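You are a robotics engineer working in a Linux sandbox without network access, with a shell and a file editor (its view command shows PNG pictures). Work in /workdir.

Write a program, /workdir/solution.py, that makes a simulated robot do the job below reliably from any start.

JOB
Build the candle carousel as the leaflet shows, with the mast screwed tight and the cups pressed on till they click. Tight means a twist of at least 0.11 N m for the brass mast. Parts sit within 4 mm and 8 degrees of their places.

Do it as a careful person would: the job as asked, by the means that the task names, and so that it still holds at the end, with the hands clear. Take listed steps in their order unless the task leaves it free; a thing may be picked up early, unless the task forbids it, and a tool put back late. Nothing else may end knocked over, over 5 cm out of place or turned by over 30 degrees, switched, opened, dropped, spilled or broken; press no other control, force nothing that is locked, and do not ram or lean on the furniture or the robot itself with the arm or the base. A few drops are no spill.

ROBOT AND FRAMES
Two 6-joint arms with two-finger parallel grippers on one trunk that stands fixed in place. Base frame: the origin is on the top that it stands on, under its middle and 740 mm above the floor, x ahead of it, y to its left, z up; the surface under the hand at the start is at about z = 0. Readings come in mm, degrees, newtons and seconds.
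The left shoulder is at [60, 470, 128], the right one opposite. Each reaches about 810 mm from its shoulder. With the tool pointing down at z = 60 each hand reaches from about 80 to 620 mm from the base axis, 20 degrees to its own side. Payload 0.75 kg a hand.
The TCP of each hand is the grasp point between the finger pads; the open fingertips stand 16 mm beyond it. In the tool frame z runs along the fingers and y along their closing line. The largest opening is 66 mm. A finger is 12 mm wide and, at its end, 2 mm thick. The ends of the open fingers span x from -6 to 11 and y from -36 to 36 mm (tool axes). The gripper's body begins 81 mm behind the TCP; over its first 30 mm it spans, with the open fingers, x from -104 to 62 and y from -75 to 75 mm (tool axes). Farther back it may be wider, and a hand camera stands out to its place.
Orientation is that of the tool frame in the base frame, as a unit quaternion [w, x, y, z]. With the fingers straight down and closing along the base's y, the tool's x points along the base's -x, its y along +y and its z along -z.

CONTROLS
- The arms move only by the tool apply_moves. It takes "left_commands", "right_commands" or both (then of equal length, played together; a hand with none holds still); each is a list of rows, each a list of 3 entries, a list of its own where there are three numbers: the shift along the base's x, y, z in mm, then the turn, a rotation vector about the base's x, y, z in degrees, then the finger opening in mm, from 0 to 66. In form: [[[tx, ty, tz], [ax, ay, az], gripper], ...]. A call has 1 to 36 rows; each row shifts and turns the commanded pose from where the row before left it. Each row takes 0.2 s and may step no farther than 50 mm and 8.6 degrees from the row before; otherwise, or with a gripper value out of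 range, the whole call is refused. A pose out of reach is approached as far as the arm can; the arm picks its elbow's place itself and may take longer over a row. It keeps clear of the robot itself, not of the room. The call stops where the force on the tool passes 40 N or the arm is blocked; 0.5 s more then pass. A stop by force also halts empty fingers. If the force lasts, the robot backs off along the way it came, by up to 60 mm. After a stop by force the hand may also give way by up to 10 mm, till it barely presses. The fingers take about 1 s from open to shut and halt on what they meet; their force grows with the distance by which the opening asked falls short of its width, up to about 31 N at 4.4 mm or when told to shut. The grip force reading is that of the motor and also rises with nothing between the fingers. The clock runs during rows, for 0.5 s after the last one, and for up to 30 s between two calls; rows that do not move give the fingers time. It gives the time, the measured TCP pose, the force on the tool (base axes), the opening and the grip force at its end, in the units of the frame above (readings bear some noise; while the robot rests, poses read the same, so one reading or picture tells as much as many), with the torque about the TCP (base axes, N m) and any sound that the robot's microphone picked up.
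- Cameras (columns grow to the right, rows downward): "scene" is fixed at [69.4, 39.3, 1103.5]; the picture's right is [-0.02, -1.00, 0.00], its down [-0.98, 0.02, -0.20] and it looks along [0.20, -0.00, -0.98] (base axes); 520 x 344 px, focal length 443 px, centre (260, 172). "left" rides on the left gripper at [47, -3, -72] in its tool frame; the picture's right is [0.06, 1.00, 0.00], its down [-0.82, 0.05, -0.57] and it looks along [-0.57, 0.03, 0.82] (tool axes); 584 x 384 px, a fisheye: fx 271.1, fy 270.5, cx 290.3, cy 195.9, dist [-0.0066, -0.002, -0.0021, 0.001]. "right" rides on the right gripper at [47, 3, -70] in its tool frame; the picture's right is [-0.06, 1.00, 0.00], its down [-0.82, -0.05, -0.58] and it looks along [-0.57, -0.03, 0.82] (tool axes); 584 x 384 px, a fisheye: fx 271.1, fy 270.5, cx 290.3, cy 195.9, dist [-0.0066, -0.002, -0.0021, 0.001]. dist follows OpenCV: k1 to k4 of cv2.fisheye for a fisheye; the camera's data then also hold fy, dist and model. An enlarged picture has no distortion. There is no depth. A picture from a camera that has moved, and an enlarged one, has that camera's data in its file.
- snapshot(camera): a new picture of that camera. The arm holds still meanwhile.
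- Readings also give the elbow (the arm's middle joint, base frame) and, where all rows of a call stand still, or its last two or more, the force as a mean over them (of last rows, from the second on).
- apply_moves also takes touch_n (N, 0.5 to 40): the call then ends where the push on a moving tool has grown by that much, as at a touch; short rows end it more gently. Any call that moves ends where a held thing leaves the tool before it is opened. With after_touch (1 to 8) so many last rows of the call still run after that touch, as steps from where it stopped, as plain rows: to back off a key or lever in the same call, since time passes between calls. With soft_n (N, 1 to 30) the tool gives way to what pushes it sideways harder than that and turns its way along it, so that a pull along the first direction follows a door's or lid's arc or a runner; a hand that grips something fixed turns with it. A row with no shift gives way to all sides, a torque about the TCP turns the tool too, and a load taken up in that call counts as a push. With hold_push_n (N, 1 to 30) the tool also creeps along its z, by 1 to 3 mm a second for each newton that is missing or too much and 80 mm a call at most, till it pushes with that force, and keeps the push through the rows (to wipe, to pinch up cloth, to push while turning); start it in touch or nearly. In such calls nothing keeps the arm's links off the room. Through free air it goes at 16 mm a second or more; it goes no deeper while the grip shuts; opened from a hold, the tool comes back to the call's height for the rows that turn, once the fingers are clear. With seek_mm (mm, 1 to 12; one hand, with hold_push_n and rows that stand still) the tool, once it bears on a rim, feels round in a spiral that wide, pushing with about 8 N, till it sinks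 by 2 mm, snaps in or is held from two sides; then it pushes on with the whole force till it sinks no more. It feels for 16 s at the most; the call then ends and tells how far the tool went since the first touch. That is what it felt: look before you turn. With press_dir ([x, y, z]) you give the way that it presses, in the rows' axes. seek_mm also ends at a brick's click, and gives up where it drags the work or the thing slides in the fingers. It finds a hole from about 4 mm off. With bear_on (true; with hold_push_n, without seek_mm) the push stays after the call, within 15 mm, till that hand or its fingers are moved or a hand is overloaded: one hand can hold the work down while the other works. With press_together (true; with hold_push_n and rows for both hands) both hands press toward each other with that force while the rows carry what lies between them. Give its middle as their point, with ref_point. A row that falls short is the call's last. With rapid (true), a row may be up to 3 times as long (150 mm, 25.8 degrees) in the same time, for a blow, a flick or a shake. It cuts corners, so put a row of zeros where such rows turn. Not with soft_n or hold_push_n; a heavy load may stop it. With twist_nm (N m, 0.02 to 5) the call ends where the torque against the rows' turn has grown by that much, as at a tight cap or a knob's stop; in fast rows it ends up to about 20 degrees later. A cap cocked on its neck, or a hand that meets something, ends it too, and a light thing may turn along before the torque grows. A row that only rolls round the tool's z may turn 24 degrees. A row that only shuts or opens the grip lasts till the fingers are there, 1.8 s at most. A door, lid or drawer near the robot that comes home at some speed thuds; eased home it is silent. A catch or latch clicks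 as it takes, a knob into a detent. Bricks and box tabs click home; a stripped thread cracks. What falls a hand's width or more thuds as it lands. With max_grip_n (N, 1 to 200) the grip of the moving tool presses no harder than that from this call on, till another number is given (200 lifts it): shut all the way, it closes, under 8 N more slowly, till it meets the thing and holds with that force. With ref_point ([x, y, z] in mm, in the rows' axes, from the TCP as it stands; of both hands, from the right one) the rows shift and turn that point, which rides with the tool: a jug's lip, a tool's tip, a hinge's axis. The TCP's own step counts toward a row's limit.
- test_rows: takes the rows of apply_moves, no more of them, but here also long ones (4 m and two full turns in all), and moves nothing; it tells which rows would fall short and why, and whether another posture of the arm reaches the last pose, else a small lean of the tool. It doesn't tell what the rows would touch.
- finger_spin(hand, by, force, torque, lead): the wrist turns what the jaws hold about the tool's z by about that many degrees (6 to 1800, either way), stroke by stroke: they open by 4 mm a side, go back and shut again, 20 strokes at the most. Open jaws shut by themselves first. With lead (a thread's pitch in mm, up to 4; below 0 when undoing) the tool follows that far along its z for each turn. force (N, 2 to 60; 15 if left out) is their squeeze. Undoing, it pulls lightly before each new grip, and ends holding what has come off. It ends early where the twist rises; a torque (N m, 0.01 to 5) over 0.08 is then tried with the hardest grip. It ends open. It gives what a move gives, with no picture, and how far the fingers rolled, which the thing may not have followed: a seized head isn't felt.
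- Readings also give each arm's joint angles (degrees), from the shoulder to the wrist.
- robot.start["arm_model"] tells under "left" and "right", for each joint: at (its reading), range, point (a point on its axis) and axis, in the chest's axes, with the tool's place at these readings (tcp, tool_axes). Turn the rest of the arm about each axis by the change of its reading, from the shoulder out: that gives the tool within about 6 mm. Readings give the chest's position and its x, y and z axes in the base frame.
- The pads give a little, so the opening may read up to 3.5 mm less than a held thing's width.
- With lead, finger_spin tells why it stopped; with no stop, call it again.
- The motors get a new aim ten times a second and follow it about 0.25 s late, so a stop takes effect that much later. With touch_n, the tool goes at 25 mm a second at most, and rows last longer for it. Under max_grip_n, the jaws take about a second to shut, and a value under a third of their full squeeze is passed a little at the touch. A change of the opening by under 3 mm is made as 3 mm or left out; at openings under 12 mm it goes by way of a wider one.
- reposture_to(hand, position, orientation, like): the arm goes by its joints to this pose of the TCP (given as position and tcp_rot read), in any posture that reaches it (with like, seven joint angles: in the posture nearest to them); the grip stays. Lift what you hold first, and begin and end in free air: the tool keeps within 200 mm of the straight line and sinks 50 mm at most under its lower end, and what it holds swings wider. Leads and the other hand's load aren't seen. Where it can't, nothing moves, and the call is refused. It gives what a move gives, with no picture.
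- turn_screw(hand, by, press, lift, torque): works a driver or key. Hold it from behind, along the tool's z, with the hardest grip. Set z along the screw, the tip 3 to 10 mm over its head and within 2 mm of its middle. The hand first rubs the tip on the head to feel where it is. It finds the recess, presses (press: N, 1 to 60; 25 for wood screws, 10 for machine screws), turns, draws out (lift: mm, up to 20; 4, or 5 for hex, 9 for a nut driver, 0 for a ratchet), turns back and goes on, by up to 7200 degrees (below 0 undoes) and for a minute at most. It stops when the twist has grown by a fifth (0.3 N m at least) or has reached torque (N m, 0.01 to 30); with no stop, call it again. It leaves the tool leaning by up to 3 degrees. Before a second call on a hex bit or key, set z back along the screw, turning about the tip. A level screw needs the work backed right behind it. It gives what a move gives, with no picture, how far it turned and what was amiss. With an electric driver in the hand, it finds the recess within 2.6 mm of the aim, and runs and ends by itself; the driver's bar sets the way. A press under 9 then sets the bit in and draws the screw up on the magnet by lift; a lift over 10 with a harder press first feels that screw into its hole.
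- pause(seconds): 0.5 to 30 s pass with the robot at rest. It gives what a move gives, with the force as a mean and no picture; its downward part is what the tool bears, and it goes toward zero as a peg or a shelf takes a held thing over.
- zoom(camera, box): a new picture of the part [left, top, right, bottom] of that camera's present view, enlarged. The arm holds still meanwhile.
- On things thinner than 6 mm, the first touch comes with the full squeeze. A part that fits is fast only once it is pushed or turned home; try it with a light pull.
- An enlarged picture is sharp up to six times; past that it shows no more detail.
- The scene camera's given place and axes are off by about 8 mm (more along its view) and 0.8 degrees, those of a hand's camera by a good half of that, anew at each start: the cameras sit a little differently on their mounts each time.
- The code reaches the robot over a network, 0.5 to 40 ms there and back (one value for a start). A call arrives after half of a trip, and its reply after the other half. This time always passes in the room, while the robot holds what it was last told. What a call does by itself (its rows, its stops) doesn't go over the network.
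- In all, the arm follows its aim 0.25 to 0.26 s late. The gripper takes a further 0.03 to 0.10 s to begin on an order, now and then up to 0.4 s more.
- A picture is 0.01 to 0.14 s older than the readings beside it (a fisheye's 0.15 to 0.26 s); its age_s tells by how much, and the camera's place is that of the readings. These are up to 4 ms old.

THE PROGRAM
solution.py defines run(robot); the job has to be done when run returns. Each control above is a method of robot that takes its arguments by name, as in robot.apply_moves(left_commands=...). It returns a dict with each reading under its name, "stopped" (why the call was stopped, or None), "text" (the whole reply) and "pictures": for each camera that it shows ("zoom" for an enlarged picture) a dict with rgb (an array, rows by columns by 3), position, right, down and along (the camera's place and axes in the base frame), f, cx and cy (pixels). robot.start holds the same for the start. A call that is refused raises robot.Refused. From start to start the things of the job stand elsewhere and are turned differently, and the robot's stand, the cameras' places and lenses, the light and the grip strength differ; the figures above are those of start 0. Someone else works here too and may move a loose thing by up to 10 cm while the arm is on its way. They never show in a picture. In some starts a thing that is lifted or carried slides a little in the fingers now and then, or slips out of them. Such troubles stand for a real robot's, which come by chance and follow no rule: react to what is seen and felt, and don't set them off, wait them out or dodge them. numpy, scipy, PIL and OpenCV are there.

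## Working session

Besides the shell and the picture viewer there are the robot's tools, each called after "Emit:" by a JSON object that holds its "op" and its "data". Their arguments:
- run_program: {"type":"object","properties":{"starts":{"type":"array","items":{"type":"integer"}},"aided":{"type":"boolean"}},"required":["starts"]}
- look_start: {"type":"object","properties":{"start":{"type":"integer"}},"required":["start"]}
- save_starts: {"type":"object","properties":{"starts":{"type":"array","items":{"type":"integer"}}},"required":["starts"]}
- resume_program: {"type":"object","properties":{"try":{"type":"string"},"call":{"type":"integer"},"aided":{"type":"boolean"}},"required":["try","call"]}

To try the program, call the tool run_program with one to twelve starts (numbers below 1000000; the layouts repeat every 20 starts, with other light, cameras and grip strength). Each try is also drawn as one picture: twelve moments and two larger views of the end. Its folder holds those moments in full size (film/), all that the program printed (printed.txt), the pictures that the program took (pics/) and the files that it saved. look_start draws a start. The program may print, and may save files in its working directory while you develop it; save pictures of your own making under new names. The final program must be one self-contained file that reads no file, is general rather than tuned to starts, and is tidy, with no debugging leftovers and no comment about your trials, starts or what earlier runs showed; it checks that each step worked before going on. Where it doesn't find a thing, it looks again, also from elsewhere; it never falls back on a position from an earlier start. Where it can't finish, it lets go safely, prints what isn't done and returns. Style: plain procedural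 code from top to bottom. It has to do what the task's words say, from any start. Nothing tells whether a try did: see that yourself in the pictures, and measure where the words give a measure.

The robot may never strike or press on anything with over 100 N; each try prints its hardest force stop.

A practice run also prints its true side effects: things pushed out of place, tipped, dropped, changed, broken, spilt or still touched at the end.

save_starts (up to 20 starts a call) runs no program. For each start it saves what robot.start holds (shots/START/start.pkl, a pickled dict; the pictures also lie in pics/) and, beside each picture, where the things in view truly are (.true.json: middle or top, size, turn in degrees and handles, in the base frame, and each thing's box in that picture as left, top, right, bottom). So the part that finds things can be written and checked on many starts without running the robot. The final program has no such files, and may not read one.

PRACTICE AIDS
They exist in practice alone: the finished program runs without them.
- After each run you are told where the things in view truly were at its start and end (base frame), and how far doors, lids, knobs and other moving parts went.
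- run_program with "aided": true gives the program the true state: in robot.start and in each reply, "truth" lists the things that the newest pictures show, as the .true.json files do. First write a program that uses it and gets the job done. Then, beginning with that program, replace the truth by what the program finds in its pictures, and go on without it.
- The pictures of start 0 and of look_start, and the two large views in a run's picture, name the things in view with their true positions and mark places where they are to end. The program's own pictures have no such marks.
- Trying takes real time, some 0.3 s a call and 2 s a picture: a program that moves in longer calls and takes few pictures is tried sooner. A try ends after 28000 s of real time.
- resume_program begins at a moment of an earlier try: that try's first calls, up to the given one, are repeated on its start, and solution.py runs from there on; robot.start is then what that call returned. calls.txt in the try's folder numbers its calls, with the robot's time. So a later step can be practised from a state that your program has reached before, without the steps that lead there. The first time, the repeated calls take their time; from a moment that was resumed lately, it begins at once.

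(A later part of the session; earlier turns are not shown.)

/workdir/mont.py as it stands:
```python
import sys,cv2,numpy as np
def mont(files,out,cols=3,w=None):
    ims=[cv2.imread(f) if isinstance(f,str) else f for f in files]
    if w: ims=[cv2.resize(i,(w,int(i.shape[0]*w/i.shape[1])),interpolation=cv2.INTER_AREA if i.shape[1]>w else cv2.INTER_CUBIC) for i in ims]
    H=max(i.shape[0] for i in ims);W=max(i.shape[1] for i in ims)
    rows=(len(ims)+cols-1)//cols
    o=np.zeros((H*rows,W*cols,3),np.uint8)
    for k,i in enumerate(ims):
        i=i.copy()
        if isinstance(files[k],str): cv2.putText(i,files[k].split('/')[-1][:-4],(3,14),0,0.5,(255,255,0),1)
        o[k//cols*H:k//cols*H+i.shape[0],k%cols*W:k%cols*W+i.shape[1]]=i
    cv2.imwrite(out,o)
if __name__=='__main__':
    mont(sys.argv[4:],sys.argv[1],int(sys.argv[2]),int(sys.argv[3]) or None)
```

```bash
cd /workdir; cat dev/harness.py dev/e4.py dev/x.py dev/core.py dev/v.py; cat view/truth.txt
```

```text
# ---- dev harness
import pickle,time
np.set_printoptions(suppress=True,precision=2,linewidth=200)
LOG=[]; T0=time.time()
_view_of=view_of
def view_of(hand,picture):
    v=_view_of(hand,picture)
    LOG.append(dict(v,image=picture['rgb'],tag=RUN.get('tag',''),mount=ARM[hand]['mount'],truth=RUN.get('truth'),n=RUN.get('n',0),things={k:dict(t) for k,t in THINGS.items()},load=ARM[hand]['load'],camera={k:x for k,x in picture.items() if k!='rgb'}))
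    return v
_call=call
def call(name,**a):
    r=_call(name,**a); RUN['n']=RUN.get('n',0)+1
    if 'truth' in r: RUN['truth']=r['truth']
    extra=[l for l in r['text'].split('\n') if not l.startswith(('left_','right_','clock','chest','right joints','left joints','taken')) and 'has an f' not in l]
    if extra or r.get('stopped'): print('   [%d %s]'%(RUN['n'],name),r.get('stopped'),extra)
    return r
def truth(name,near=None):
    c=[t for t in RUN['truth'] if name in t['name']]
    if near is not None: c.sort(key=lambda t:np.linalg.norm(np.array(t['centre'])-near))
    return c[0] if c else None
def dump():
    pickle.dump(LOG,open('log.pkl','wb')); print('real time',round(time.time()-T0),'calls',RUN['n'])
def state(): pickle.dump((ARM,THINGS),open('state_%d.pkl'%RUN['n'],'wb'))
def aim(target,az,lean,dist,up=18):
    R=tool_axes(az,lean); a=R@np.array([-np.sin(np.radians(35-up)),0,np.cos(np.radians(35-up))])
    return frame(np.array(target)-a*dist-R@np.array([47,0,-71]),R)
def reach(h,T):
    q=solve(h,T); return (q>JOINT_LOW).all() and (q<JOINT_HIGH).all()
def jump(h,T,**k): return follow(h,[solve(h,T)],**k)
def boot(robot):
    RUN.update(robot=robot,read=robot.start,truth=robot.start.get('truth'))
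    for h in HANDS: start_arm(h)
    B=np.array(truth('base')['centre'])-[0,0,12]; THINGS['base']={'kind':'base','pose':frame(B)}
    park={'left':frame([300,330,270],tool_axes(-30,0)),'right':frame([300,-330,270],tool_axes(30,0))}
    for h in HANDS: jump(h,park[h])
    for h,s in (('left',-1),('right',1)):
        RUN['tag']='fing'; print(h,find_mount(h),ARM[h]['mount'][:3,3]); RUN['tag']='base'
        for az,lean,d in ((55,15,290),(-10,10,290),(5,30,330),(115,15,290),(80,30,340),(55,0,280),(140,-10,290)):
            T=aim(B+[0,0,13],az*s,lean,d)
            if not reach(h,T): print('skip',az,lean); continue
            jump(h,T); wait(h,1)
            P=THINGS['base']['pose']
            v=close_up(h,carry(P,[80*heading(a)+[0,0,10] for a in range(0,360,30)]),30 if len(ARM[h]['sights'])<2 else 10)
            pose,sup=locate([v],BASE,[P@frame((0,0,z),about(2,a)) for a in(0,-4,4) for z in (0,-10,10)],40,(P,P,[20,20,20,4,4,5]),[own_fingers(v)])
            if sup>0.5: ARM[h]['sights'].append((v['joints'],inverse(v['pose'])@pose))
            print(h,az,lean,'sup %.2f'%sup,twist_of(inverse(P)@pose),'rms %.2f'%adjust())
        jump(h,park[h])
    print(twist_of(THINGS['base']['pose']))
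    for h in HANDS: print(ARM[h]['errors'],twist_of(ARM[h]['mount']@inverse(ARM[h]['given mount'])),twist_of(ARM[h]['mount']@inverse(ARM[h]['finger mount'])))
    return park

KINDS={'mast':'mast','cup':'cup','chime':'candle','fan':'fan','star':'star'}
def truth_things(offset=None):
    B=np.array(truth('base')['centre'],float); n={}
    off=THINGS['base']['pose'][:3,3]-(B-[0,0,12])
    for t in RUN['truth']:
        for key,kind in KINDS.items():
            if key in t['name']:
                n[kind]=n.get(kind,0)+1
                name=kind if kind not in('cup','candle') else '%s %d'%(kind,n[kind])
                THINGS[name]={'kind':kind,'pose':frame(np.array([*t['centre'][:2],t['foot_top_z'][0]])+off)}
    THINGS['rack']={'kind':'rack','pose':moved(THINGS['base']['pose'],[70,-200,0])}
    THINGS['block']={'kind':'block','pose':moved(THINGS['base']['pose'],[-90,240,0])}
def restore(robot,f):
    a,t=pickle.load(open(f,'rb')); ARM.update(a); THINGS.update(t); RUN.update(robot=robot,read=robot.start,truth=robot.start.get('truth'))
_locate=locate
def locate(views,model,*a,**k):
    r=_locate(views,model,*a,**k)
    kind=[n for n,m in SHAPES.items() if m is model]
    for e in LOG[-8:]:
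        if kind and any(e['joints'] is v['joints'] for v in views): e.setdefault('fits',[]).append((kind[0],r[0],r[1]))
    return r
def show(tag,h):
    r=RUN['read']; print('%s: open %.1f grip %.1f F %s T %s'%(tag,r[h+'_gripper_width'],r[h+'_finger_force'],r[h+'_force'],r[h+'_wrist_torque']))
def pick(h,name,az,lean,lift=45,force=200):
    th=THINGS[name]; k=th['kind']; RUN['tag']='pick '+name
    G=grip_pose(k,th['pose'],az,lean); ARM[h]['grip']=GRIPS[k]['open']
    print('travel',travel(h,backed(G,45))); wait(h,1)
    p,s=sight(close_up(h,extent(name)),name,15,[10,10,3,3,3,5]); print('sight',twist_of(inverse(th['pose'])@p),'%.2f'%s); th['pose']=p
    G=grip_pose(k,th['pose'],az,lean)
    slide(h,backed(G,10)); slide(h,G); print('settle',settle(h,G,GRIPS[k]['pinch'],0.8,1.0))
    p,s=sight(close_up(h,extent(name)),name,5,[5,5,3,3,3,5]); print('sight',twist_of(inverse(th['pose'])@p),'%.2f'%s); th['pose']=p
    th['in hand']=inverse(tool_pose(h))@p; print('before',twist_of(th['in hand']))
    wait(h,1,0,max_grip_n=force); wait(h,2); show('shut',h); ARM[h]['load']=name
    s=sight_load(close_up(h,extent(name)),name); print('shut  ',twist_of(th['in hand']),'%.2f'%s)
    slide(h,moved(tool_pose(h),[0,0,lift]),speed=0.4); show('lifted',h)
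    s=sight_load(close_up(h,extent(name)),name); print('lifted',twist_of(th['in hand']),'%.2f'%s)
def hover(h,seat,az,gap):
    name=ARM[h]['load']; th=THINGS[name]; RUN['tag']='hover '+name
    print('travel',travel(h,upright_over(h,carry(THINGS['base']['pose'],seat)+[0,0,gap+20],az))); wait(h,1)
    s=sight_load(close_up(h,extent(name)),name); print('hover ',twist_of(th['in hand']),'%.2f'%s)
    B=THINGS['base']['pose']
    p,s=sight(close_up(h,extent('base')),'base',5,[3,3,1,.2,.2,1]); print('base',twist_of(inverse(B)@p),'%.2f'%s)
    G=upright_over(h,carry(p,seat)+[0,0,gap],az)
    slide(h,moved(G,[0,0,6])); slide(h,G); print('settle',settle(h,G,th['in hand'][:3,3],0.5,1.5))
    return p
def where(h,B,tag=''):
    P=inverse(B)@pose_of(ARM[h]['load']); print(tag,'part in base',P[:3,3],'tilt',np.degrees(P[:2,2])); show(tag,h)
def roll(h,by,step=20,**k):
    n=int(np.ceil(abs(by)/step)); q=ARM[h]['command']
    return play(h,[q+[0,0,0,0,0,by*i/n] for i in range(1,n+1)],**k)
def tz(h): return round(float(np.dot(RUN['read'][h+'_wrist_torque'],read_pose(h)[:3,2])),3)
def run(robot):
    restore(robot,'/workdir/runs/015_start12/state_79.pkl')
    h='left'; B=THINGS['base']['pose']
    a=true_joints(h)[5]
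    wait(h,2,0,max_grip_n=200); show('hard',h)
    for i,d in enumerate([2]*8+[10]*4):
        roll(h,d,2); t=[tz(h)]
        for k in range(2): call('pause',seconds=0.5); t.append(tz(h))
        s=sight_load(close_up(h,extent('mast')),'mast')
        print('%.1f'%(true_joints(h)[5]-a),t,'lag %.2f'%(ARM[h]['command']-true_joints(h))[5],truth('base')['yaw'],truth('mast')['yaw'],RUN['read'][h+'_force'],carry(THINGS['mast']['in hand'],[0,0,96]),opening(h))
    wait(h,2,40)
    for d in (10,10,-10,-10):
        roll(h,d,2); t=[tz(h)]
        for k in range(2): call('pause',seconds=0.5); t.append(tz(h))
        print('free',t,'lag %.2f'%(ARM[h]['command']-true_joints(h))[5])
    dump()
import glob,pickle,sys
sys.path.insert(0,'/workdir')
from mont import mont
exec(''.join(open(f).read() for f in sorted(glob.glob('/workdir/src/*.py'))))
np.set_printoptions(suppress=True,precision=2,linewidth=200)
def load(n,s="*"):
    d=glob.glob(f'/workdir/runs/{n:03d}_start{s}')[0]
    L=pickle.load(open(d+'/log.pkl','rb'))
    return L
def use(v):
    ARM.setdefault(v['hand'],{})['mount']=v['mount']
    return dict(v,image=v['image'].astype(np.float32))
def draw(v,model,pose,screens=(),scale=1.0,im=None,color=None):
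    if im is None: im=cv2.resize(np.ascontiguousarray(v['image'][:,:,::-1]).astype(np.uint8),None,fx=scale,fy=scale,interpolation=cv2.INTER_CUBIC)
    p,t,w=outline(v,model,pose,screens)
    if len(p):
        px,n=pixel_normals(v,pose,p,t); off,st=nearest_edges(v,px,n,1.5)
        for u,o,s in zip(px,off,st): cv2.circle(im,tuple(np.round(((u+.5)*scale-.5)*8).astype(int)),8,color or ((0,255,0) if abs(o)<0.9 and s>0.02 else (255,255,0)),-1,cv2.LINE_AA,3)
    return im
def raw(v,model,pose):
    eye=carry(inverse(pose),v['pose'][:3,3])
    parts=[turned_outline(s,eye,1.0) if 'profile' in s else (s['points'],s['tangents'],np.ones(len(s['points']))) for s in model]
    return eye,[np.concatenate(c) for c in zip(*parts)]
def fitshape(views,shape,par,free,pose,spreads=(10,8,6,4,3,2,2,1.5,1.5),own=None,leeway=(0.6,0.6,0.6,0.3,0.3,0.3),common=(5,5,5,0.01,0.01,0.01),screens=lambda v:[own_fingers(v)]):
    par=dict(par); own=own or [pose.copy() for v in views]; n=len(views); k=len(free)
    for sp in spreads:
        H=np.zeros((k+6*n+6,)*2); g=np.zeros(k+6*n+6); model=shape(par); tot=[]
        for i,(v,P) in enumerate(zip(views,own)):
            v=use(v)
            eye,(p,t,w)=raw(v,model,P)
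            keep=in_picture(v,project(v,carry(P,p)))&~hides(model,p,eye)
            for s,pl in screens(v): keep&=~hides(s,carry(inverse(pl)@P,p),carry(inverse(pl),v['pose'][:3,3]))
            px,nn=pixel_normals(v,P,p[keep],t[keep]); off,st=nearest_edges(v,px,nn,sp); J=np.zeros((len(px),len(g)))
            for j,f in enumerate(free):
                for e in (1e-3,-1e-3,1e-5):
                    p2=raw(v,shape({**par,f:par[f]+e}),P)[1][0]
                    if len(p2)==len(p): J[:,j]=((project(v,carry(P,p2[keep]))-px)*nn).sum(1)/e; break
            for j in range(6): J[:,k+6*i+j]=((project(v,carry(P@twist(np.eye(6)[j]*.01),p[keep]))-px)*nn).sum(1)/.01
            ww=w[keep]*np.minimum(st/.04,1)/(1+(off/(0.7*sp))**2)**2
            H+=J.T@(ww[:,None]*J); g+=J.T@(ww*off); tot.append(np.mean((abs(off)<.9)&(st>.02)))
            d=twist_of(inverse(pose)@P); A=np.zeros((6,len(g))); A[:,k+6*i:k+6*i+6]=np.eye(6); A[:,-6:]=-np.eye(6); S=9/np.square(leeway)
            H+=A.T@(S[:,None]*A); g-=A.T@(S*d)
        H[range(k),range(k)]+=sp**2*2; H[range(-6,0),range(-6,0)]+=9/np.square(common)
        x=np.linalg.solve(H,g)
        for j,f in enumerate(free): par[f]+=x[j]
        own=[P@twist(x[k+6*i:k+6*i+6]) for i,P in enumerate(own)]; pose=pose@twist(x[-6:])
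    print({a:round(float(b),2) for a,b in par.items()}); print('pose',twist_of(pose),'sup',np.round(tot,2))
    for P in own: print('   ',twist_of(inverse(pose)@P))
    return par,pose,own,[draw(use(v),shape(par),P,screens(use(v))) for v,P in zip(views,own)]
from core import *
def vw(run,start,idx,out='a',cols=4,w=480,names=None):
    L=load(run,start); ims=[]
    for i in idx:
        if i>=len(L): break
        v=use(L[i]); nxt=L[min(i+1,len(L)-1)]
        im=np.ascontiguousarray(L[i]['image'][:,:,::-1])
        for name,pose,sup in L[i].get('fits',[]):
            im=draw(v,SHAPES[name.split()[0]],pose,[own_fingers(v)],im=im); cv2.putText(im,'%s %.2f'%(name,sup),(5,575-28*[f[0] for f in L[i]['fits']].index(name)),0,.9,(255,255,0),2)
        cv2.putText(im,'%d n%d %s'%(i,v['n'],v['tag']),(5,28),0,.9,(255,255,0),2); ims.append(im)
    mont(ims,'../view/%s.png'%out,cols,w); print(len(L))
if __name__=='__main__':
    vw(int(sys.argv[1]),sys.argv[2],eval(sys.argv[3]),cols=int(sys.argv[4]) if len(sys.argv)>4 else 4,w=int(sys.argv[5]) if len(sys.argv)>5 else 440)
0
    chime candle [425.0, -190.0, 53.0] [13.0, 12.0, 75.0] -90.0 0 [15.0, 90.0]
    chime candle [425.0, -240.0, 53.0] [13.0, 12.0, 75.0] -90.0 0 [15.0, 90.0]
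    chime candle [425.0, -290.0, 53.0] [13.0, 12.0, 75.0] -90.0 0 [15.0, 90.0]
    brass fan wheel [425.0, 257.0, 29.0] [122.0, 122.0, 40.0] -99.0 0 [9.0, 49.0]
    red star [265.0, 200.0, 43.0] [46.0, 10.0, 60.0] -90.0 0 [13.0, 73.0]
    brass mast [295.0, 95.0, 84.0] [24.0, 24.0, 150.0] -90.0 0 [9.0, 159.0]
    brass candle cup [293.0, -251.0, 24.0] [38.0, 38.0, 29.0] 38.0 0 [9.0, 38.0]
    brass candle cup [169.0, -201.0, 19.0] [38.0, 38.0, 29.0] 97.0 19 [-2.0, 40.0]
    brass candle cup [355.0, -396.0, 24.0] [38.0, 38.0, 29.0] 152.0 0 [9.0, 38.0]
    red iron base [355.0, -40.0, 21.0] [150.0, 150.0, 24.0] -90.0 0 [9.0, 33.0]
1
    chime candle [425.0, -190.0, 53.0] [13.0, 12.0, 75.0] -90.0 0 [15.0, 90.0]
    chime candle [425.0, -240.0, 53.0] [13.0, 12.0, 75.0] -90.0 0 [15.0, 90.0]
    chime candle [425.0, -290.0, 53.0] [13.0, 12.0, 75.0] -90.0 0 [15.0, 90.0]
    brass fan wheel [387.0, 122.0, 29.0] [122.0, 122.0, 40.0] -92.0 0 [9.0, 49.0]
    red star [265.0, 200.0, 43.0] [46.0, 10.0, 60.0] -90.0 0 [13.0, 73.0]
    brass mast [295.0, 95.0, 84.0] [24.0, 24.0, 150.0] -90.0 0 [9.0, 159.0]
    brass candle cup [244.0, -123.0, 24.0] [38.0, 38.0, 29.0] -6.0 0 [9.0, 38.0]
    brass candle cup [429.0, -357.0, 24.0] [38.0, 38.0, 29.0] 177.0 0 [9.0, 38.0]
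    brass candle cup [286.0, -256.0, 24.0] [38.0, 38.0, 29.0] 59.0 0 [9.0, 38.0]
    red iron base [355.0, -40.0, 21.0] [150.0, 150.0, 24.0] -90.0 0 [9.0, 33.0]
    green work board [445.0, -40.0, 18.0] [780.0, 520.0, 35.0] -90.0 0 [0.0, 35.0]
    leaflet [599.0, -40.0, 142.0] [420.0, 193.0, 265.0] -90.0 0 [9.0, 274.0]
2
    chime candle [425.0, -90.0, 53.0] [13.0, 12.0, 75.0] -90.0 0 [15.0, 90.0]
    chime candle [425.0, -140.0, 53.0] [13.0, 12.0, 75.0] -90.0 0 [15.0, 90.0]
    chime candle [425.0, -190.0, 53.0] [13.0, 12.0, 75.0] -90.0 0 [15.0, 90.0]
    brass fan wheel [430.0, 372.0, 29.0] [122.0, 122.0, 40.0] 83.0 0 [9.0, 49.0]
    red star [265.0, 300.0, 43.0] [46.0, 10.0, 60.0] -90.0 0 [13.0, 73.0]
    brass mast [295.0, 195.0, 84.0] [24.0, 24.0, 150.0] -90.0 0 [9.0, 159.0]
    brass candle cup [383.0, 188.0, 24.0] [38.0, 38.0, 29.0] 155.0 0 [9.0, 38.0]
    brass candle cup [195.0, 40.0, 24.0] [38.0, 38.0, 29.0] -4.0 0 [9.0, 38.0]
    brass candle cup [234.0, -254.0, 24.0] [38.0, 38.0, 29.0] 171.0 0 [9.0, 38.0]
    red iron base [355.0, 60.0, 21.0] [150.0, 150.0, 24.0] -90.0 0 [9.0, 33.0]
    green work board [445.0, 60.0, 18.0] [780.0, 520.0, 35.0] -90.0 0 [0.0, 35.0]
    leaflet [599.0, 60.0, 142.0] [420.0, 193.0, 265.0] -90.0 0 [9.0, 274.0]
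3
    chime candle [425.0, -140.0, 53.0] [13.0, 12.0, 75.0] -90.0 0 [15.0, 90.0]
    chime candle [425.0, -190.0, 53.0] [13.0, 12.0, 75.0] -90.0 0 [15.0, 90.0]
    chime candle [425.0, -240.0, 53.0] [13.0, 12.0, 75.0] -90.0 0 [15.0, 90.0]
    brass fan wheel [430.0, 313.0, 29.0] [122.0, 122.0, 40.0] -178.0 0 [9.0, 49.0]
    red star [265.0, 250.0, 43.0] [46.0, 10.0, 60.0] -90.0 0 [13.0, 73.0]
    brass mast [295.0, 145.0, 84.0] [24.0, 24.0, 150.0] -90.0 0 [9.0, 159.0]
    brass candle cup [452.0, -295.0, 24.0] [38.0, 38.0, 29.0] -97.0 0 [9.0, 38.0]
    brass candle cup [238.0, 45.0, 24.0] [38.0, 38.0, 29.0] 73.0 0 [9.0, 38.0]
    brass candle cup [350.0, -107.0, 24.0] [38.0, 38.0, 29.0] 164.0 0 [9.0, 38.0]
    red iron base [355.0, 10.0, 21.0] [150.0, 150.0, 24.0] -90.0 0 [9.0, 33.0]
    green work board [445.0, 10.0, 18.0] [780.0, 520.0, 35.0] -90.0 0 [0.0, 35.0]
    leaflet [599.0, 10.0, 142.0] [420.0, 193.0, 265.0] -90.0 0 [9.0, 274.0]
4
    chime candle [425.0, -90.0, 53.0] [13.0, 12.0, 75.0] -90.0 0 [15.0, 90.0]
< truncated lines 233-236 >
...65.0, 300.0, 43.0] [46.0, 10.0, 60.0] -90.0 0 [13.0, 73.0]
    brass mast [295.0, 195.0, 84.0] [24.0, 24.0, 150.0] -90.0 0 [9.0, 159.0]
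    brass candle cup [209.0, 265.0, 24.0] [38.0, 38.0, 29.0] -52.0 0 [9.0, 38.0]
    brass candle cup [223.0, -32.0, 24.0] [38.0, 38.0, 29.0] -132.0 0 [9.0, 38.0]
    brass candle cup [298.0, -260.0, 24.0] [38.0, 38.0, 29.0] -164.0 0 [9.0, 38.0]
    red iron base [355.0, 60.0, 21.0] [150.0, 150.0, 24.0] -90.0 0 [9.0, 33.0]
    green work board [445.0, 60.0, 18.0] [780.0, 520.0, 35.0] -90.0 0 [0.0, 35.0]
    leaflet [599.0, 60.0, 142.0] [420.0, 193.0, 265.0] -90.0 0 [9.0, 274.0]
5
    chime candle [425.0, -90.0, 53.0] [13.0, 12.0, 75.0] -90.0 0 [15.0, 90.0]
    chime candle [425.0, -140.0, 53.0] [13.0, 12.0, 75.0] -90.0 0 [15.0, 90.0]
    chime candle [425.0, -190.0, 53.0] [13.0, 12.0, 75.0] -90.0 0 [15.0, 90.0]
    brass fan wheel [387.0, 232.0, 29.0] [122.0, 122.0, 40.0] 175.0 0 [9.0, 49.0]
    red star [265.0, 300.0, 43.0] [46.0, 10.0, 60.0] -90.0 0 [13.0, 73.0]
    brass mast [295.0, 195.0, 84.0] [24.0, 24.0, 150.0] -90.0 0 [9.0, 159.0]
    brass candle cup [284.0, -291.0, 24.0] [38.0, 38.0, 29.0] -142.0 0 [9.0, 38.0]
    brass candle cup [194.0, -175.0, 24.0] [38.0, 38.0, 29.0] 33.0 0 [9.0, 38.0]
    brass candle cup [372.0, -237.0, 24.0] [38.0, 38.0, 29.0] 118.0 0 [9.0, 38.0]
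    red iron base [355.0, 60.0, 21.0] [150.0, 150.0, 24.0] -90.0 0 [9.0, 33.0]
    green work board [445.0, 60.0, 18.0] [780.0, 520.0, 35.0] -90.0 0 [0.0, 35.0]
    leaflet [599.0, 60.0, 142.0] [420.0, 193.0, 265.0] -90.0 0 [9.0, 274.0]
6
    chime candle [425.0, -140.0, 53.0] [13.0, 12.0, 75.0] -90.0 0 [15.0, 90.0]
    chime candle [425.0, -190.0, 53.0] [13.0, 12.0, 75.0] -90.0 0 [15.0, 90.0]
    chime candle [425.0, -240.0, 53.0] [13.0, 12.0, 75.0] -90.0 0 [15.0, 90.0]
    brass fan wheel [410.0, 292.0, 29.0] [122.0, 122.0, 40.0] -76.0 0 [9.0, 49.0]
    red star [265.0, 250.0, 43.0] [46.0, 10.0, 60.0] -90.0 0 [13.0, 73.0]
    brass mast [295.0, 145.0, 84.0] [24.0, 24.0, 150.0] -90.0 0 [9.0, 159.0]
    brass candle cup [433.0, 131.0, 24.0] [38.0, 38.0, 29.0] -127.0 0 [9.0, 38.0]
    brass candle cup [340.0, -193.0, 24.0] [38.0, 38.0, 29.0] 28.0 0 [9.0, 38.0]
    brass candle cup [267.0, -175.0, 24.0] [38.0, 38.0, 29.0] 135.0 0 [9.0, 38.0]
    red iron base [355.0, 10.0, 21.0] [150.0, 150.0, 24.0] -90.0 0 [9.0, 33.0]
    green work board [445.0, 10.0, 18.0] [780.0, 520.0, 35.0] -90.0 0 [0.0, 35.0]
    leaflet [599.0, 10.0, 142.0] [420.0, 193.0, 265.0] -90.0 0 [9.0, 274.0]
7
    chime candle [425.0, -140.0, 53.0] [13.0, 12.0, 75.0] -90.0 0 [15.0, 90.0]
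    chime candle [425.0, -190.0, 53.0] [13.0, 12.0, 75.0] -90.0 0 [15.0, 90.0]
    chime candle [425.0, -240.0, 53.0] [13.0, 12.0, 75.0] -90.0 0 [15.0, 90.0]
    brass fan wheel [419.0, 341.0, 29.0] [122.0, 122.0, 40.0] 121.0 0 [9.0, 49.0]
    red star [265.0, 250.0, 43.0] [46.0, 10.0, 60.0] -90.0 0 [13.0, 73.0]
    brass mast [295.0, 145.0, 84.0] [24.0, 24.0, 150.0] -90.0 0 [9.0, 159.0]
    brass candle cup [169.0, -230.0, 15.0] [38.0, 38.0, 29.0] -19.0 2 [0.0, 30.0]
    brass candle cup [219.0, -132.0, 24.0] [38.0, 38.0, 29.0] -142.0 0 [9.0, 38.0]
    brass candle cup [287.0, -100.0, 24.0] [38.0, 38.0, 29.0] -175.0 0 [9.0, 38.0]
    red iron base [355.0, 10.0, 21.0] [150.0, 150.0, 24.0] -90.0 0 [9.0, 33.0]
    green work board [445.0, 10.0, 18.0] [780.0, 520.0, 35.0] -90.0 0 [0.0, 35.0]
    leaflet [599.0, 10.0, 142.0] [420.0, 193.0, 265.0] -90.0 0 [9.0, 274.0]
8
    chime candle [425.0, -90.0, 53.0] [13.0, 12.0, 75.0] -90.0 0 [15.0, 90.0]
    chime candle [425.0, -140.0, 53.0] [13.0, 12.0, 75.0] -90.0 0 [15.0, 90.0]
    chime candle [425.0, -190.0, 53.0] [13.0, 12.0, 75.0] -90.0 0 [15.0, 90.0]
    brass fan wheel [173.0, 312.0, 23.0] [122.0, 122.0, 40.0] 78.0 6 [-5.0, 51.0]
    red star [265.0, 300.0, 43.0] [46.0, 10.0, 60.0] -90.0 0 [13.0, 73.0]
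    brass mast [295.0, 195.0, 84.0] [24.0, 24.0, 150.0] -90.0 0 [9.0, 159.0]
    brass candle cup [360.0, -131.0, 24.0] [38.0, 38.0, 29.0] 127.0 0 [9.0, 38.0]
    brass candle cup [176.0, 18.0, 20.0] [38.0, 38.0, 29.0] 94.0 30 [-2.0, 43.0]
    brass candle cup [318.0, -249.0, 24.0] [38.0, 38.0, 29.0] -116.0 0 [9.0, 38.0]
    red iron base [355.0, 60.0, 21.0] [150.0, 150.0, 24.0] -90.0 0 [9.0, 33.0]
    green work board [445.0, 60.0, 18.0] [780.0, 520.0, 35.0] -90.0 0 [0.0, 35.0]
    leaflet [599.0, 60.0, 142.0] [420.0, 193.0, 265.0] -90.0 0 [9.0, 274.0]
9
    chime candle [375.0, -140.0, 53.0] [13.0, 12.0, 75.0] -90.0 0 [15.0, 90.0]
    chime candle [375.0, -190.0, 53.0] [13.0, 12.0, 75.0] -90.0 0 [15.0, 90.0]
    chime candle [375.0, -240.0, 53.0] [13.0, 12.0, 75.0] -90.0 0 [15.0, 90.0]
    brass fan wheel [357.0, 294.0, 29.0] [122.0, 122.0, 40.0] -20.0 0 [9.0, 49.0]
    red star [215.0, 250.0, 43.0] [46.0, 10.0, 60.0] -90.0 0 [13.0, 73.0]
    brass mast [245.0, 145.0, 84.0] [24.0, 24.0, 150.0] -90.0 0 [9.0, 159.0]
    brass candle cup [328.0, -216.0, 24.0] [38.0, 38.0, 29.0] 93.0 0 [9.0, 38.0]
    brass candle cup [199.0, -276.0, 24.0] [38.0, 38.0, 29.0] -7.0 0 [9.0, 38.0]
    brass candle cup [286.0, -101.0, 24.0] [38.0, 38.0, 29.0] 7.0 0 [9.0, 38.0]
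    red iron base [305.0, 10.0, 21.0] [150.0, 150.0, 24.0] -90.0 0 [9.0, 33.0]
    green work board [395.0, 10.0, 18.0] [780.0, 520.0, 35.0] -90.0 0 [0.0, 35.0]
    leaflet [549.0, 10.0, 142.0] [420.0, 193.0, 265.0] -90.0 0 [9.0, 274.0]
10
    chime candle [425.0, -90.0, 53.0] [13.0, 12.0, 75.0] -90.0 0 [15.0, 90.0]
    chime candle [425.0, -140.0, 53.0] [13.0, 12.0, 75.0] -90.0 0 [15.0, 90.0]
    chime candle [425.0, -190.0, 53.0] [13.0, 12.0, 75.0] -90.0 0 [15.0, 90.0]
    brass fan wheel [460.0, 363.0, 29.0] [122.0, 122.0, 40.0] 94.0 0 [9.0, 49.0]
    red star [265.0, 300.0, 43.0] [46.0, 10.0, 60.0] -90.0 0 [13.0, 73.0]
    brass mast [295.0, 195.0, 84.0] [24.0, 24.0, 150.0] -90.0 0 [9.0, 159.0]
    brass candle cup [220.0, 30.0, 24.0] [38.0, 38.0, 29.0] 176.0 0 [9.0, 38.0]
    brass candle cup [466.0, -29.0, 24.0] [38.0, 38.0, 29.0] 172.0 0 [9.0, 38.0]
    brass candle cup [203.0, -271.0, 24.0] [38.0, 38.0, 29.0] -127.0 0 [9.0, 38.0]
    red iron base [355.0, 60.0, 21.0] [150.0, 150.0, 24.0] -90.0 0 [9.0, 33.0]
    green work board [445.0, 60.0, 18.0] [780.0, 520.0, 35.0] -90.0 0 [0.0, 35.0]
    leaflet [599.0, 60.0, 142.0] [420.0, 193.0, 265.0] -90.0 0 [9.0, 274.0]
11
    chime candle [425.0, -140.0, 53.0] [13.0, 12.0, 75.0] -90.0 0 [15.0, 90.0]
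    chime candle [425.0, -190.0, 53.0] [13.0, 12.0, 75.0] -90.0 0 [15.0, 90.0]
    chime candle [425.0, -240.0, 53.0] [13.0, 12.0, 75.0] -90.0 0 [15.0, 90.0]
    brass fan wheel [180.0, 143.0, 29.0] [122.0, 122.0, 40.0] -173.0 11 [-4.0, 61.0]
    red star [265.0, 250.0, 43.0] [46.0, 10.0, 60.0] -90.0 0 [13.0, 73.0]
    brass mast [295.0, 145.0, 84.0] [24.0, 24.0, 150.0] -90.0 0 [9.0, 159.0]
    brass candle cup [303.0, -340.0, 24.0] [38.0, 38.0, 29.0] 24.0 0 [9.0, 38.0]
    brass candle cup [226.0, -341.0, 24.0] [38.0, 38.0, 29.0] 161.0 0 [9.0, 38.0]
    brass candle cup [170.0, 12.0, 19.0] [38.0, 38.0, 29.0] -92.0 20 [-1.0, 39.0]
    red iron base [355.0, 10.0, 21.0] [150.0, 150.0, 24.0] -90.0 0 [9.0, 33.0]
    green work board [445.0, 10.0, 18.0] [780.0, 520.0, 35.0] -90.0 0 [0.0, 35.0]
    leaflet [599.0, 10.0, 142.0] [420.0, 193.0, 265.0] -90.0 0 [9.0, 274.0]
12
    chime candle [375.0, -140.0, 53.0] [13.0, 12.0, 75.0] -90.0 0 [15.0, 90.0]
    chime candle [375.0, -190.0, 53.0] [13.0, 12.0, 75.0] -90.0 0 [15.0, 90.0]
    chime candle [375.0, -240.0, 53.0] [13.0, 12.0, 75.0] -90.0 0 [15.0, 90.0]
    brass fan wheel [355.0, 245.0, 29.0] [122.0, 122.0, 40.0] -90.0 0 [9.0, 49.0]
    red star [215.0, 250.0, 43.0] [46.0, 10.0, 60.0] -90.0 0 [13.0, 73.0]
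    brass mast [245.0, 145.0, 84.0] [24.0, 24.0, 150.0] -90.0 0 [9.0, 159.0]
    brass candle cup [300.0, -194.0, 24.0] [38.0, 38.0, 29.0] 49.0 0 [9.0, 38.0]
    brass candle cup [160.0, -222.0, 24.0] [38.0, 38.0, 29.0] -33.0 0 [9.0, 38.0]
    brass candle cup [185.0, -45.0, 24.0] [38.0, 38.0, 29.0] 60.0 0 [9.0, 38.0]
    red iron base [305.0, 10.0, 21.0] [150.0, 150.0, 24.0] -90.0 0 [9.0, 33.0]
    green work board [395.0, 10.0, 18.0] [780.0, 520.0, 35.0] -90.0 0 [0.0, 35.0]
    leaflet [549.0, 10.0, 142.0] [420.0, 193.0, 265.0] -90.0 0 [9.0, 274.0]
13
    chime candle [375.0, -140.0, 53.0] [13.0, 12.0, 75.0] -90.0 0 [15.0, 90.0]
    chime candle [375.0, -190.0, 53.0] [13.0, 12.0, 75.0] -90.0 0 [15.0, 90.0]
    chime candle [375.0, -240.0, 53.0] [13.0, 12.0, 75.0] -90.0 0 [15.0, 90.0]
    brass fan wheel [305.0, 324.0, 29.0] [122.0, 122.0, 40.0] 2.0 0 [9.0, 49.0]
    red star [215.0, 250.0, 43.0] [46.0, 10.0, 60.0] -90.0 0 [13.0, 73.0]
    brass mast [245.0, 145.0, 84.0] [24.0, 24.0, 150.0] -90.0 0 [9.0, 159.0]
    brass candle cup [148.0, -274.0, 24.0] [38.0, 38.0, 29.0] 144.0 0 [9.0, 38.0]
    brass candle cup [213.0, -333.0, 24.0] [38.0, 38.0, 29.0] 84.0 0 [9.0, 38.0]
    brass candle cup [209.0, -200.0, 24.0] [38.0, 38.0, 29.0] -117.0 0 [9.0, 38.0]
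    red iron base [305.0, 10.0, 21.0] [150.0, 150.0, 24.0] -90.0 0 [9.0, 33.0]
    green work board [395.0, 10.0, 18.0] [780.0, 520.0, 35.0] -90.0 0 [0.0, 35.0]
    leaflet [549.0, 10.0, 142.0] [420.0, 193.0, 265.0] -90.0 0 [9.0, 274.0]
14
    chime candle [425.0, -90.0, 53.0] [13.0, 12.0, 75.0] -90.0 0 [15.0, 90.0]
    chime candle [425.0, -140.0, 53.0] [13.0, 12.0, 75.0] -90.0 0 [15.0, 90.0]
    chime candle [425.0, -190.0, 53.0] [13.0, 12.0, 75.0] -90.0 0 [15.0, 90.0]
    brass fan wheel [458.0, 361.0, 29.0] [122.0, 122.0, 40.0] -165.0 0 [9.0, 49.0]
    red star [265.0, 300.0, 43.0] [46.0, 10.0, 60.0] -90.0 0 [13.0, 73.0]
    brass mast [295.0, 195.0, 84.0] [24.0, 24.0, 150.0] -90.0 0 [9.0, 159.0]
    brass candle cup [323.0, -288.0, 24.0] [38.0, 38.0, 29.0] -144.0 0 [9.0, 38.0]
    brass candle cup [382.0, -99.0, 24.0] [38.0, 38.0, 29.0] -106.0 0 [9.0, 38.0]
    brass candle cup [170.0, -78.0, 19.0] [38.0, 38.0, 29.0] -42.0 19 [-4.0, 42.0]
    red iron base [355.0, 60.0, 21.0] [150.0, 150.0, 24.0] -90.0 0 [9.0, 33.0]
    green work board [445.0, 60.0, 18.0] [780.0, 520.0, 35.0] -90.0 0 [0.0, 35.0]
    leaflet [599.0, 60.0, 142.0] [420.0, 193.0, 265.0] -90.0 0 [9.0, 274.0]
15
    chime candle [375.0, -140.0, 53.0] [13.0, 12.0, 75.0] -90.0 0 [15.0, 90.0]
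    chime candle [375.0, -190.0, 53.0] [13.0, 12.0, 75.0] -90.0 0 [15.0, 90.0]
    chime candle [375.0, -240.0, 53.0] [13.0, 12.0, 75.0] -90.0 0 [15.0, 90.0]
    brass fan wheel [314.0, 299.0, 29.0] [122.0, 122.0, 40.0] 18.0 0 [9.0, 49.0]
    red star [215.0, 250.0, 43.0] [46.0, 10.0, 60.0] -90.0 0 [13.0, 73.0]
    brass mast [245.0, 145.0, 84.0] [24.0, 24.0, 150.0] -90.0 0 [9.0, 159.0]
    brass candle cup [362.0, 153.0, 24.0] [38.0, 38.0, 29.0] -134.0 0 [9.0, 38.0]
    brass candle cup [307.0, -218.0, 24.0] [38.0, 38.0, 29.0] -31.0 0 [9.0, 38.0]
    brass candle cup [118.0, -141.0, 15.0] [38.0, 38.0, 29.0] -11.0 1 [0.0, 30.0]
    red iron base [305.0, 10.0, 21.0] [150.0, 150.0, 24.0] -90.0 0 [9.0, 33.0]
    green work board [395.0, 10.0, 18.0] [780.0, 520.0, 35.0] -90.0 0 [0.0, 35.0]
    leaflet [549.0, 10.0, 142.0] [420.0, 193.0, 265.0] -90.0 0 [9.0, 274.0]
16
    chime candle [375.0, -140.0, 53.0] [13.0, 12.0, 75.0] -90.0 0 [15.0, 90.0]
    chime candle [375.0, -190.0, 53.0] [13.0, 12.0, 75.0] -90.0 0 [15.0, 90.0]
    chime candle [375.0, -240.0, 53.0] [13.0, 12.0, 75.0] -90.0 0 [15.0, 90.0]
    brass fan wheel [317.0, 344.0, 29.0] [122.0, 122.0, 40.0] 4.0 0 [9.0, 49.0]
    red star [215.0, 250.0, 43.0] [46.0, 10.0, 60.0] -90.0 0 [13.0, 73.0]
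    brass mast [245.0, 145.0, 84.0] [24.0, 24.0, 150.0] -90.0 0 [9.0, 159.0]
    brass candle cup [143.0, -241.0, 24.0] [38.0, 38.0, 29.0] -170.0 0 [9.0, 38.0]
    brass candle cup [347.0, 127.0, 24.0] [38.0, 38.0, 29.0] 36.0 0 [9.0, 38.0]
    brass candle cup [183.0, 1.0, 24.0] [38.0, 38.0, 29.0] -140.0 0 [9.0, 38.0]
    red iron base [305.0, 10.0, 21.0] [150.0, 150.0, 24.0] -90.0 0 [9.0, 33.0]
    green work board [395.0, 10.0, 18.0] [780.0, 520.0, 35.0] -90.0 0 [0.0, 35.0]
    leaflet [549.0, 10.0, 142.0] [420.0, 193.0, 265.0] -90.0 0 [9.0, 274.0]
17
    chime candle [375.0, -140.0, 53.0] [13.0, 12.0, 75.0] -90.0 0 [15.0, 90.0]
    chime candle [375.0, -190.0, 53.0] [13.0, 12.0, 75.0] -90.0 0 [15.0, 90.0]
    chime candle [375.0, -240.0, 53.0] [13.0, 12.0, 75.0] -90.0 0 [15.0, 90.0]
    brass fan wheel [363.0, 343.0, 29.0] [122.0, 122.0, 40.0] 30.0 0 [9.0, 49.0]
    red star [215.0, 250.0, 43.0] [46.0, 10.0, 60.0] -90.0 0 [13.0, 73.0]
    brass mast [245.0, 145.0, 84.0] [24.0, 24.0, 150.0] -90.0 0 [9.0, 159.0]
    brass candle cup [356.0, 142.0, 24.0] [38.0, 38.0, 29.0] 60.0 0 [9.0, 38.0]
    brass candle cup [300.0, -222.0, 24.0] [38.0, 38.0, 29.0] -43.0 0 [9.0, 38.0]
    brass candle cup [274.0, -290.0, 24.0] [38.0, 38.0, 29.0] -156.0 0 [9.0, 38.0]
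    red iron base [305.0, 10.0, 21.0] [150.0, 150.0, 24.0] -90.0 0 [9.0, 33.0]
    green work board [395.0, 10.0, 18.0] [780.0, 520.0, 35.0] -90.0 0 [0.0, 35.0]
    leaflet [549.0, 10.0, 142.0] [420.0, 193.0, 265.0] -90.0 0 [9.0, 274.0]
18
    chime candle [425.0, -90.0, 53.0] [13.0, 12.0, 75.0] -90.0 0 [15.0, 90.0]
    chime candle [425.0, -140.0, 53.0] [13.0, 12.0, 75.0] -90.0 0 [15.0, 90.0]
    chime candle [425.0, -190.0, 53.0] [13.0, 12.0, 75.0] -90.0 0 [15.0, 90.0]
    brass fan wheel [361.0, 345.0, 29.0] [122.0, 122.0, 40.0] 8.0 0 [9.0, 49.0]
    red star [265.0, 300.0, 43.0] [46.0, 10.0, 60.0] -90.0 0 [13.0, 73.0]
    brass mast [295.0, 195.0, 84.0] [24.0, 24.0, 150.0] -90.0 0 [9.0, 159.0]
    brass candle cup [200.0, 227.0, 24.0] [38.0, 38.0, 29.0] 67.0 0 [9.0, 38.0]
    brass candle cup [360.0, -85.0, 24.0] [38.0, 38.0, 29.0] 155.0 0 [9.0, 38.0]
    brass candle cup [365.0, -211.0, 24.0] [38.0, 38.0, 29.0] 150.0 0 [9.0, 38.0]
    red iron base [355.0, 60.0, 21.0] [150.0, 150.0, 24.0] -90.0 0 [9.0, 33.0]
    green work board [445.0, 60.0, 18.0] [780.0, 520.0, 35.0] -90.0 0 [0.0, 35.0]
    leaflet [599.0, 60.0, 142.0] [420.0, 193.0, 265.0] -90.0 0 [9.0, 274.0]
19
    chime candle [425.0, -190.0, 53.0] [13.0, 12.0, 75.0] -90.0 0 [15.0, 90.0]
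    chime candle [425.0, -240.0, 53.0] [13.0, 12.0, 75.0] -90.0 0 [15.0, 90.0]
    chime candle [425.0, -290.0, 53.0] [13.0, 12.0, 75.0] -90.0 0 [15.0, 90.0]
    brass fan wheel [423.0, 265.0, 29.0] [122.0, 122.0, 40.0] -18.0 0 [9.0, 49.0]
    red star [265.0, 200.0, 43.0] [46.0, 10.0, 60.0] -90.0 0 [13.0, 73.0]
    brass mast [295.0, 95.0, 84.0] [24.0, 24.0, 150.0] -90.0 0 [9.0, 159.0]
    brass candle cup [241.0, 93.0, 24.0] [38.0, 38.0, 29.0] 153.0 0 [9.0, 38.0]
    brass candle cup [237.0, -222.0, 24.0] [38.0, 38.0, 29.0] -29.0 0 [9.0, 38.0]
    brass candle cup [175.0, -68.0, 20.0] [38.0, 38.0, 29.0] 20.0 29 [-4.0, 44.0]
    red iron base [355.0, -40.0, 21.0] [150.0, 150.0, 24.0] -90.0 0 [9.0, 33.0]
    green work board [445.0, -40.0, 18.0] [780.0, 520.0, 35.0] -90.0 0 [0.0, 35.0]
    leaflet [599.0, -40.0, 142.0] [420.0, 193.0, 265.0] -90.0 0 [9.0, 274.0]
```

View /workdir/start0/pics/000_scene.png

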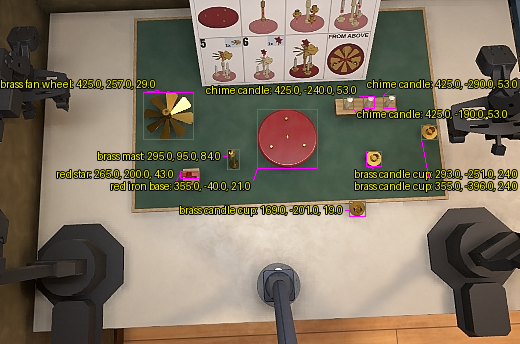

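```bash
cd /workdir; cat mont.py; ls view shots/0 shots/0/pics; ls runs/010_start12; cat runs/010_start12/printed.txt | tail -40
```

```text
import sys,cv2,numpy as np
def mont(files,out,cols=3,w=None):
    ims=[cv2.imread(f) if isinstance(f,str) else f for f in files]
    if w: ims=[cv2.resize(i,(w,int(i.shape[0]*w/i.shape[1])),interpolation=cv2.INTER_AREA if i.shape[1]>w else cv2.INTER_CUBIC) for i in ims]
    H=max(i.shape[0] for i in ims);W=max(i.shape[1] for i in ims)
    rows=(len(ims)+cols-1)//cols
    o=np.zeros((H*rows,W*cols,3),np.uint8)
    for k,i in enumerate(ims):
        i=i.copy()
        if isinstance(files[k],str): cv2.putText(i,files[k].split('/')[-1][:-4],(3,14),0,0.5,(255,255,0),1)
        o[k//cols*H:k//cols*H+i.shape[0],k%cols*W:k%cols*W+i.shape[1]]=i
    cv2.imwrite(out,o)
if __name__=='__main__':
    mont(sys.argv[4:],sys.argv[1],int(sys.argv[2]),int(sys.argv[3]) or None)
shots/0:
pics
start.pkl

shots/0/pics:
000_left.json
000_left.png
000_left.true.json
000_right.json
000_right.png
000_right.true.json
000_scene.json
000_scene.png
000_scene.true.json

view:
a.png
b.png
truth.txt
calls.txt
film
film.png
log.pkl
pics
printed.txt
solution.py
state_50.pkl
left True [ 48.48  -4.08 -74.65]
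left 55 15 sup 0.87 [ 4.79  4.4  -2.    1.11 -1.02 -1.61] rms 0.16
left -10 10 sup 0.81 [ 2.62  1.51  1.05  0.31 -0.37  0.24] rms 0.25
left 5 30 sup 0.90 [ 0.02  0.06 -0.6   0.15  0.03 -0.15] rms 0.27
left 115 15 sup 0.91 [ 0.31 -1.03  0.28 -0.1  -0.05  0.11] rms 0.30
left 80 30 sup 0.88 [ 0.81 -0.03 -0.08  0.08 -0.02  0.14] rms 0.34
left 55 0 sup 0.87 [ 0.37  0.01  0.14  0.2  -0.17  0.03] rms 0.37
skip 140 -10
right True [ 42.01   4.85 -66.45]
right 55 15 sup 0.81 [11.61 -4.9  -1.16 -1.66 -1.41 -1.43] rms 0.46
right -10 10 sup 0.83 [ 1.95  1.14  2.43  0.02 -0.03 -0.05] rms 0.50
right 5 30 sup 0.89 [-0.36  0.59 -0.62 -0.29  0.33 -0.09] rms 0.52
right 115 15 sup 0.83 [-0.62 -0.18 -0.73 -0.17 -0.27 -0.13] rms 0.54
right 80 30 sup 0.91 [-0.02  0.2  -0.64 -0.14 -0.3  -0.12] rms 0.56
right 55 0 sup 0.84 [ 0.11 -0.22  0.33 -0.31 -0.05 -0.02] rms 0.56
skip 140 -10
[311.22  10.71   9.69   0.     0.    -0.09]
[ 0.82 -0.19 -0.19 -1.31 -0.54 -0.5   0.1  -0.07] [ 0.89 -1.38 -3.55 -0.13  0.49 -0.  ] [ 0.06  0.05 -0.14 -0.09  0.39 -0.03]
[-1.22 -0.36  0.07  2.76 -0.82 -3.45  0.14 -0.03] [-6.8   2.62  4.77  0.05 -0.16 -0.07] [ 0.09 -0.05 -0.15 -0.07 -0.09  0.11]
{'base': array([311.22,  10.71,   9.69]), 'candle 1': array([ 381.22, -139.29,   15.69]), 'candle 2': array([ 381.22, -189.29,   15.69]), 'candle 3': array([ 381.22, -239.29,   15.69]), 'fan': array([361.22, 245.71,   9.69]), 'star': array([221.22, 250.71,  13.69]), 'mast': array([251.22, 145.71,   9.69]), 'cup 1': array([ 306.22, -193.29,    9.69]), 'cup 2': array([ 166.22, -221.29,    9.69]), 'cup 3': array([191.22, -44.29,   9.69]), 'rack': array([ 381.22, -189.29,    9.69]), 'block': array([221.22, 250.71,   9.69])}
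cup 2 30 40 300 True
cup 2 90 0 170 True
cup 2 150 40 170 True
candle 3 10 40 170 True
candle 3 60 0 170 True
candle 3 100 40 170 True
rack 0 40 170 True
rack 60 0 170 True
mast -100 40 170 True
mast -40 0 170 True
mast 10 40 170 True
mast -150 0 170 True
fan -90 40 170 True
fan -30 0 170 True
fan -140 30 170 True
fan 10 0 170 True
star -90 40 300 True
star -10 0 170 True
star -150 0 170 True
real time 132 calls 120
```

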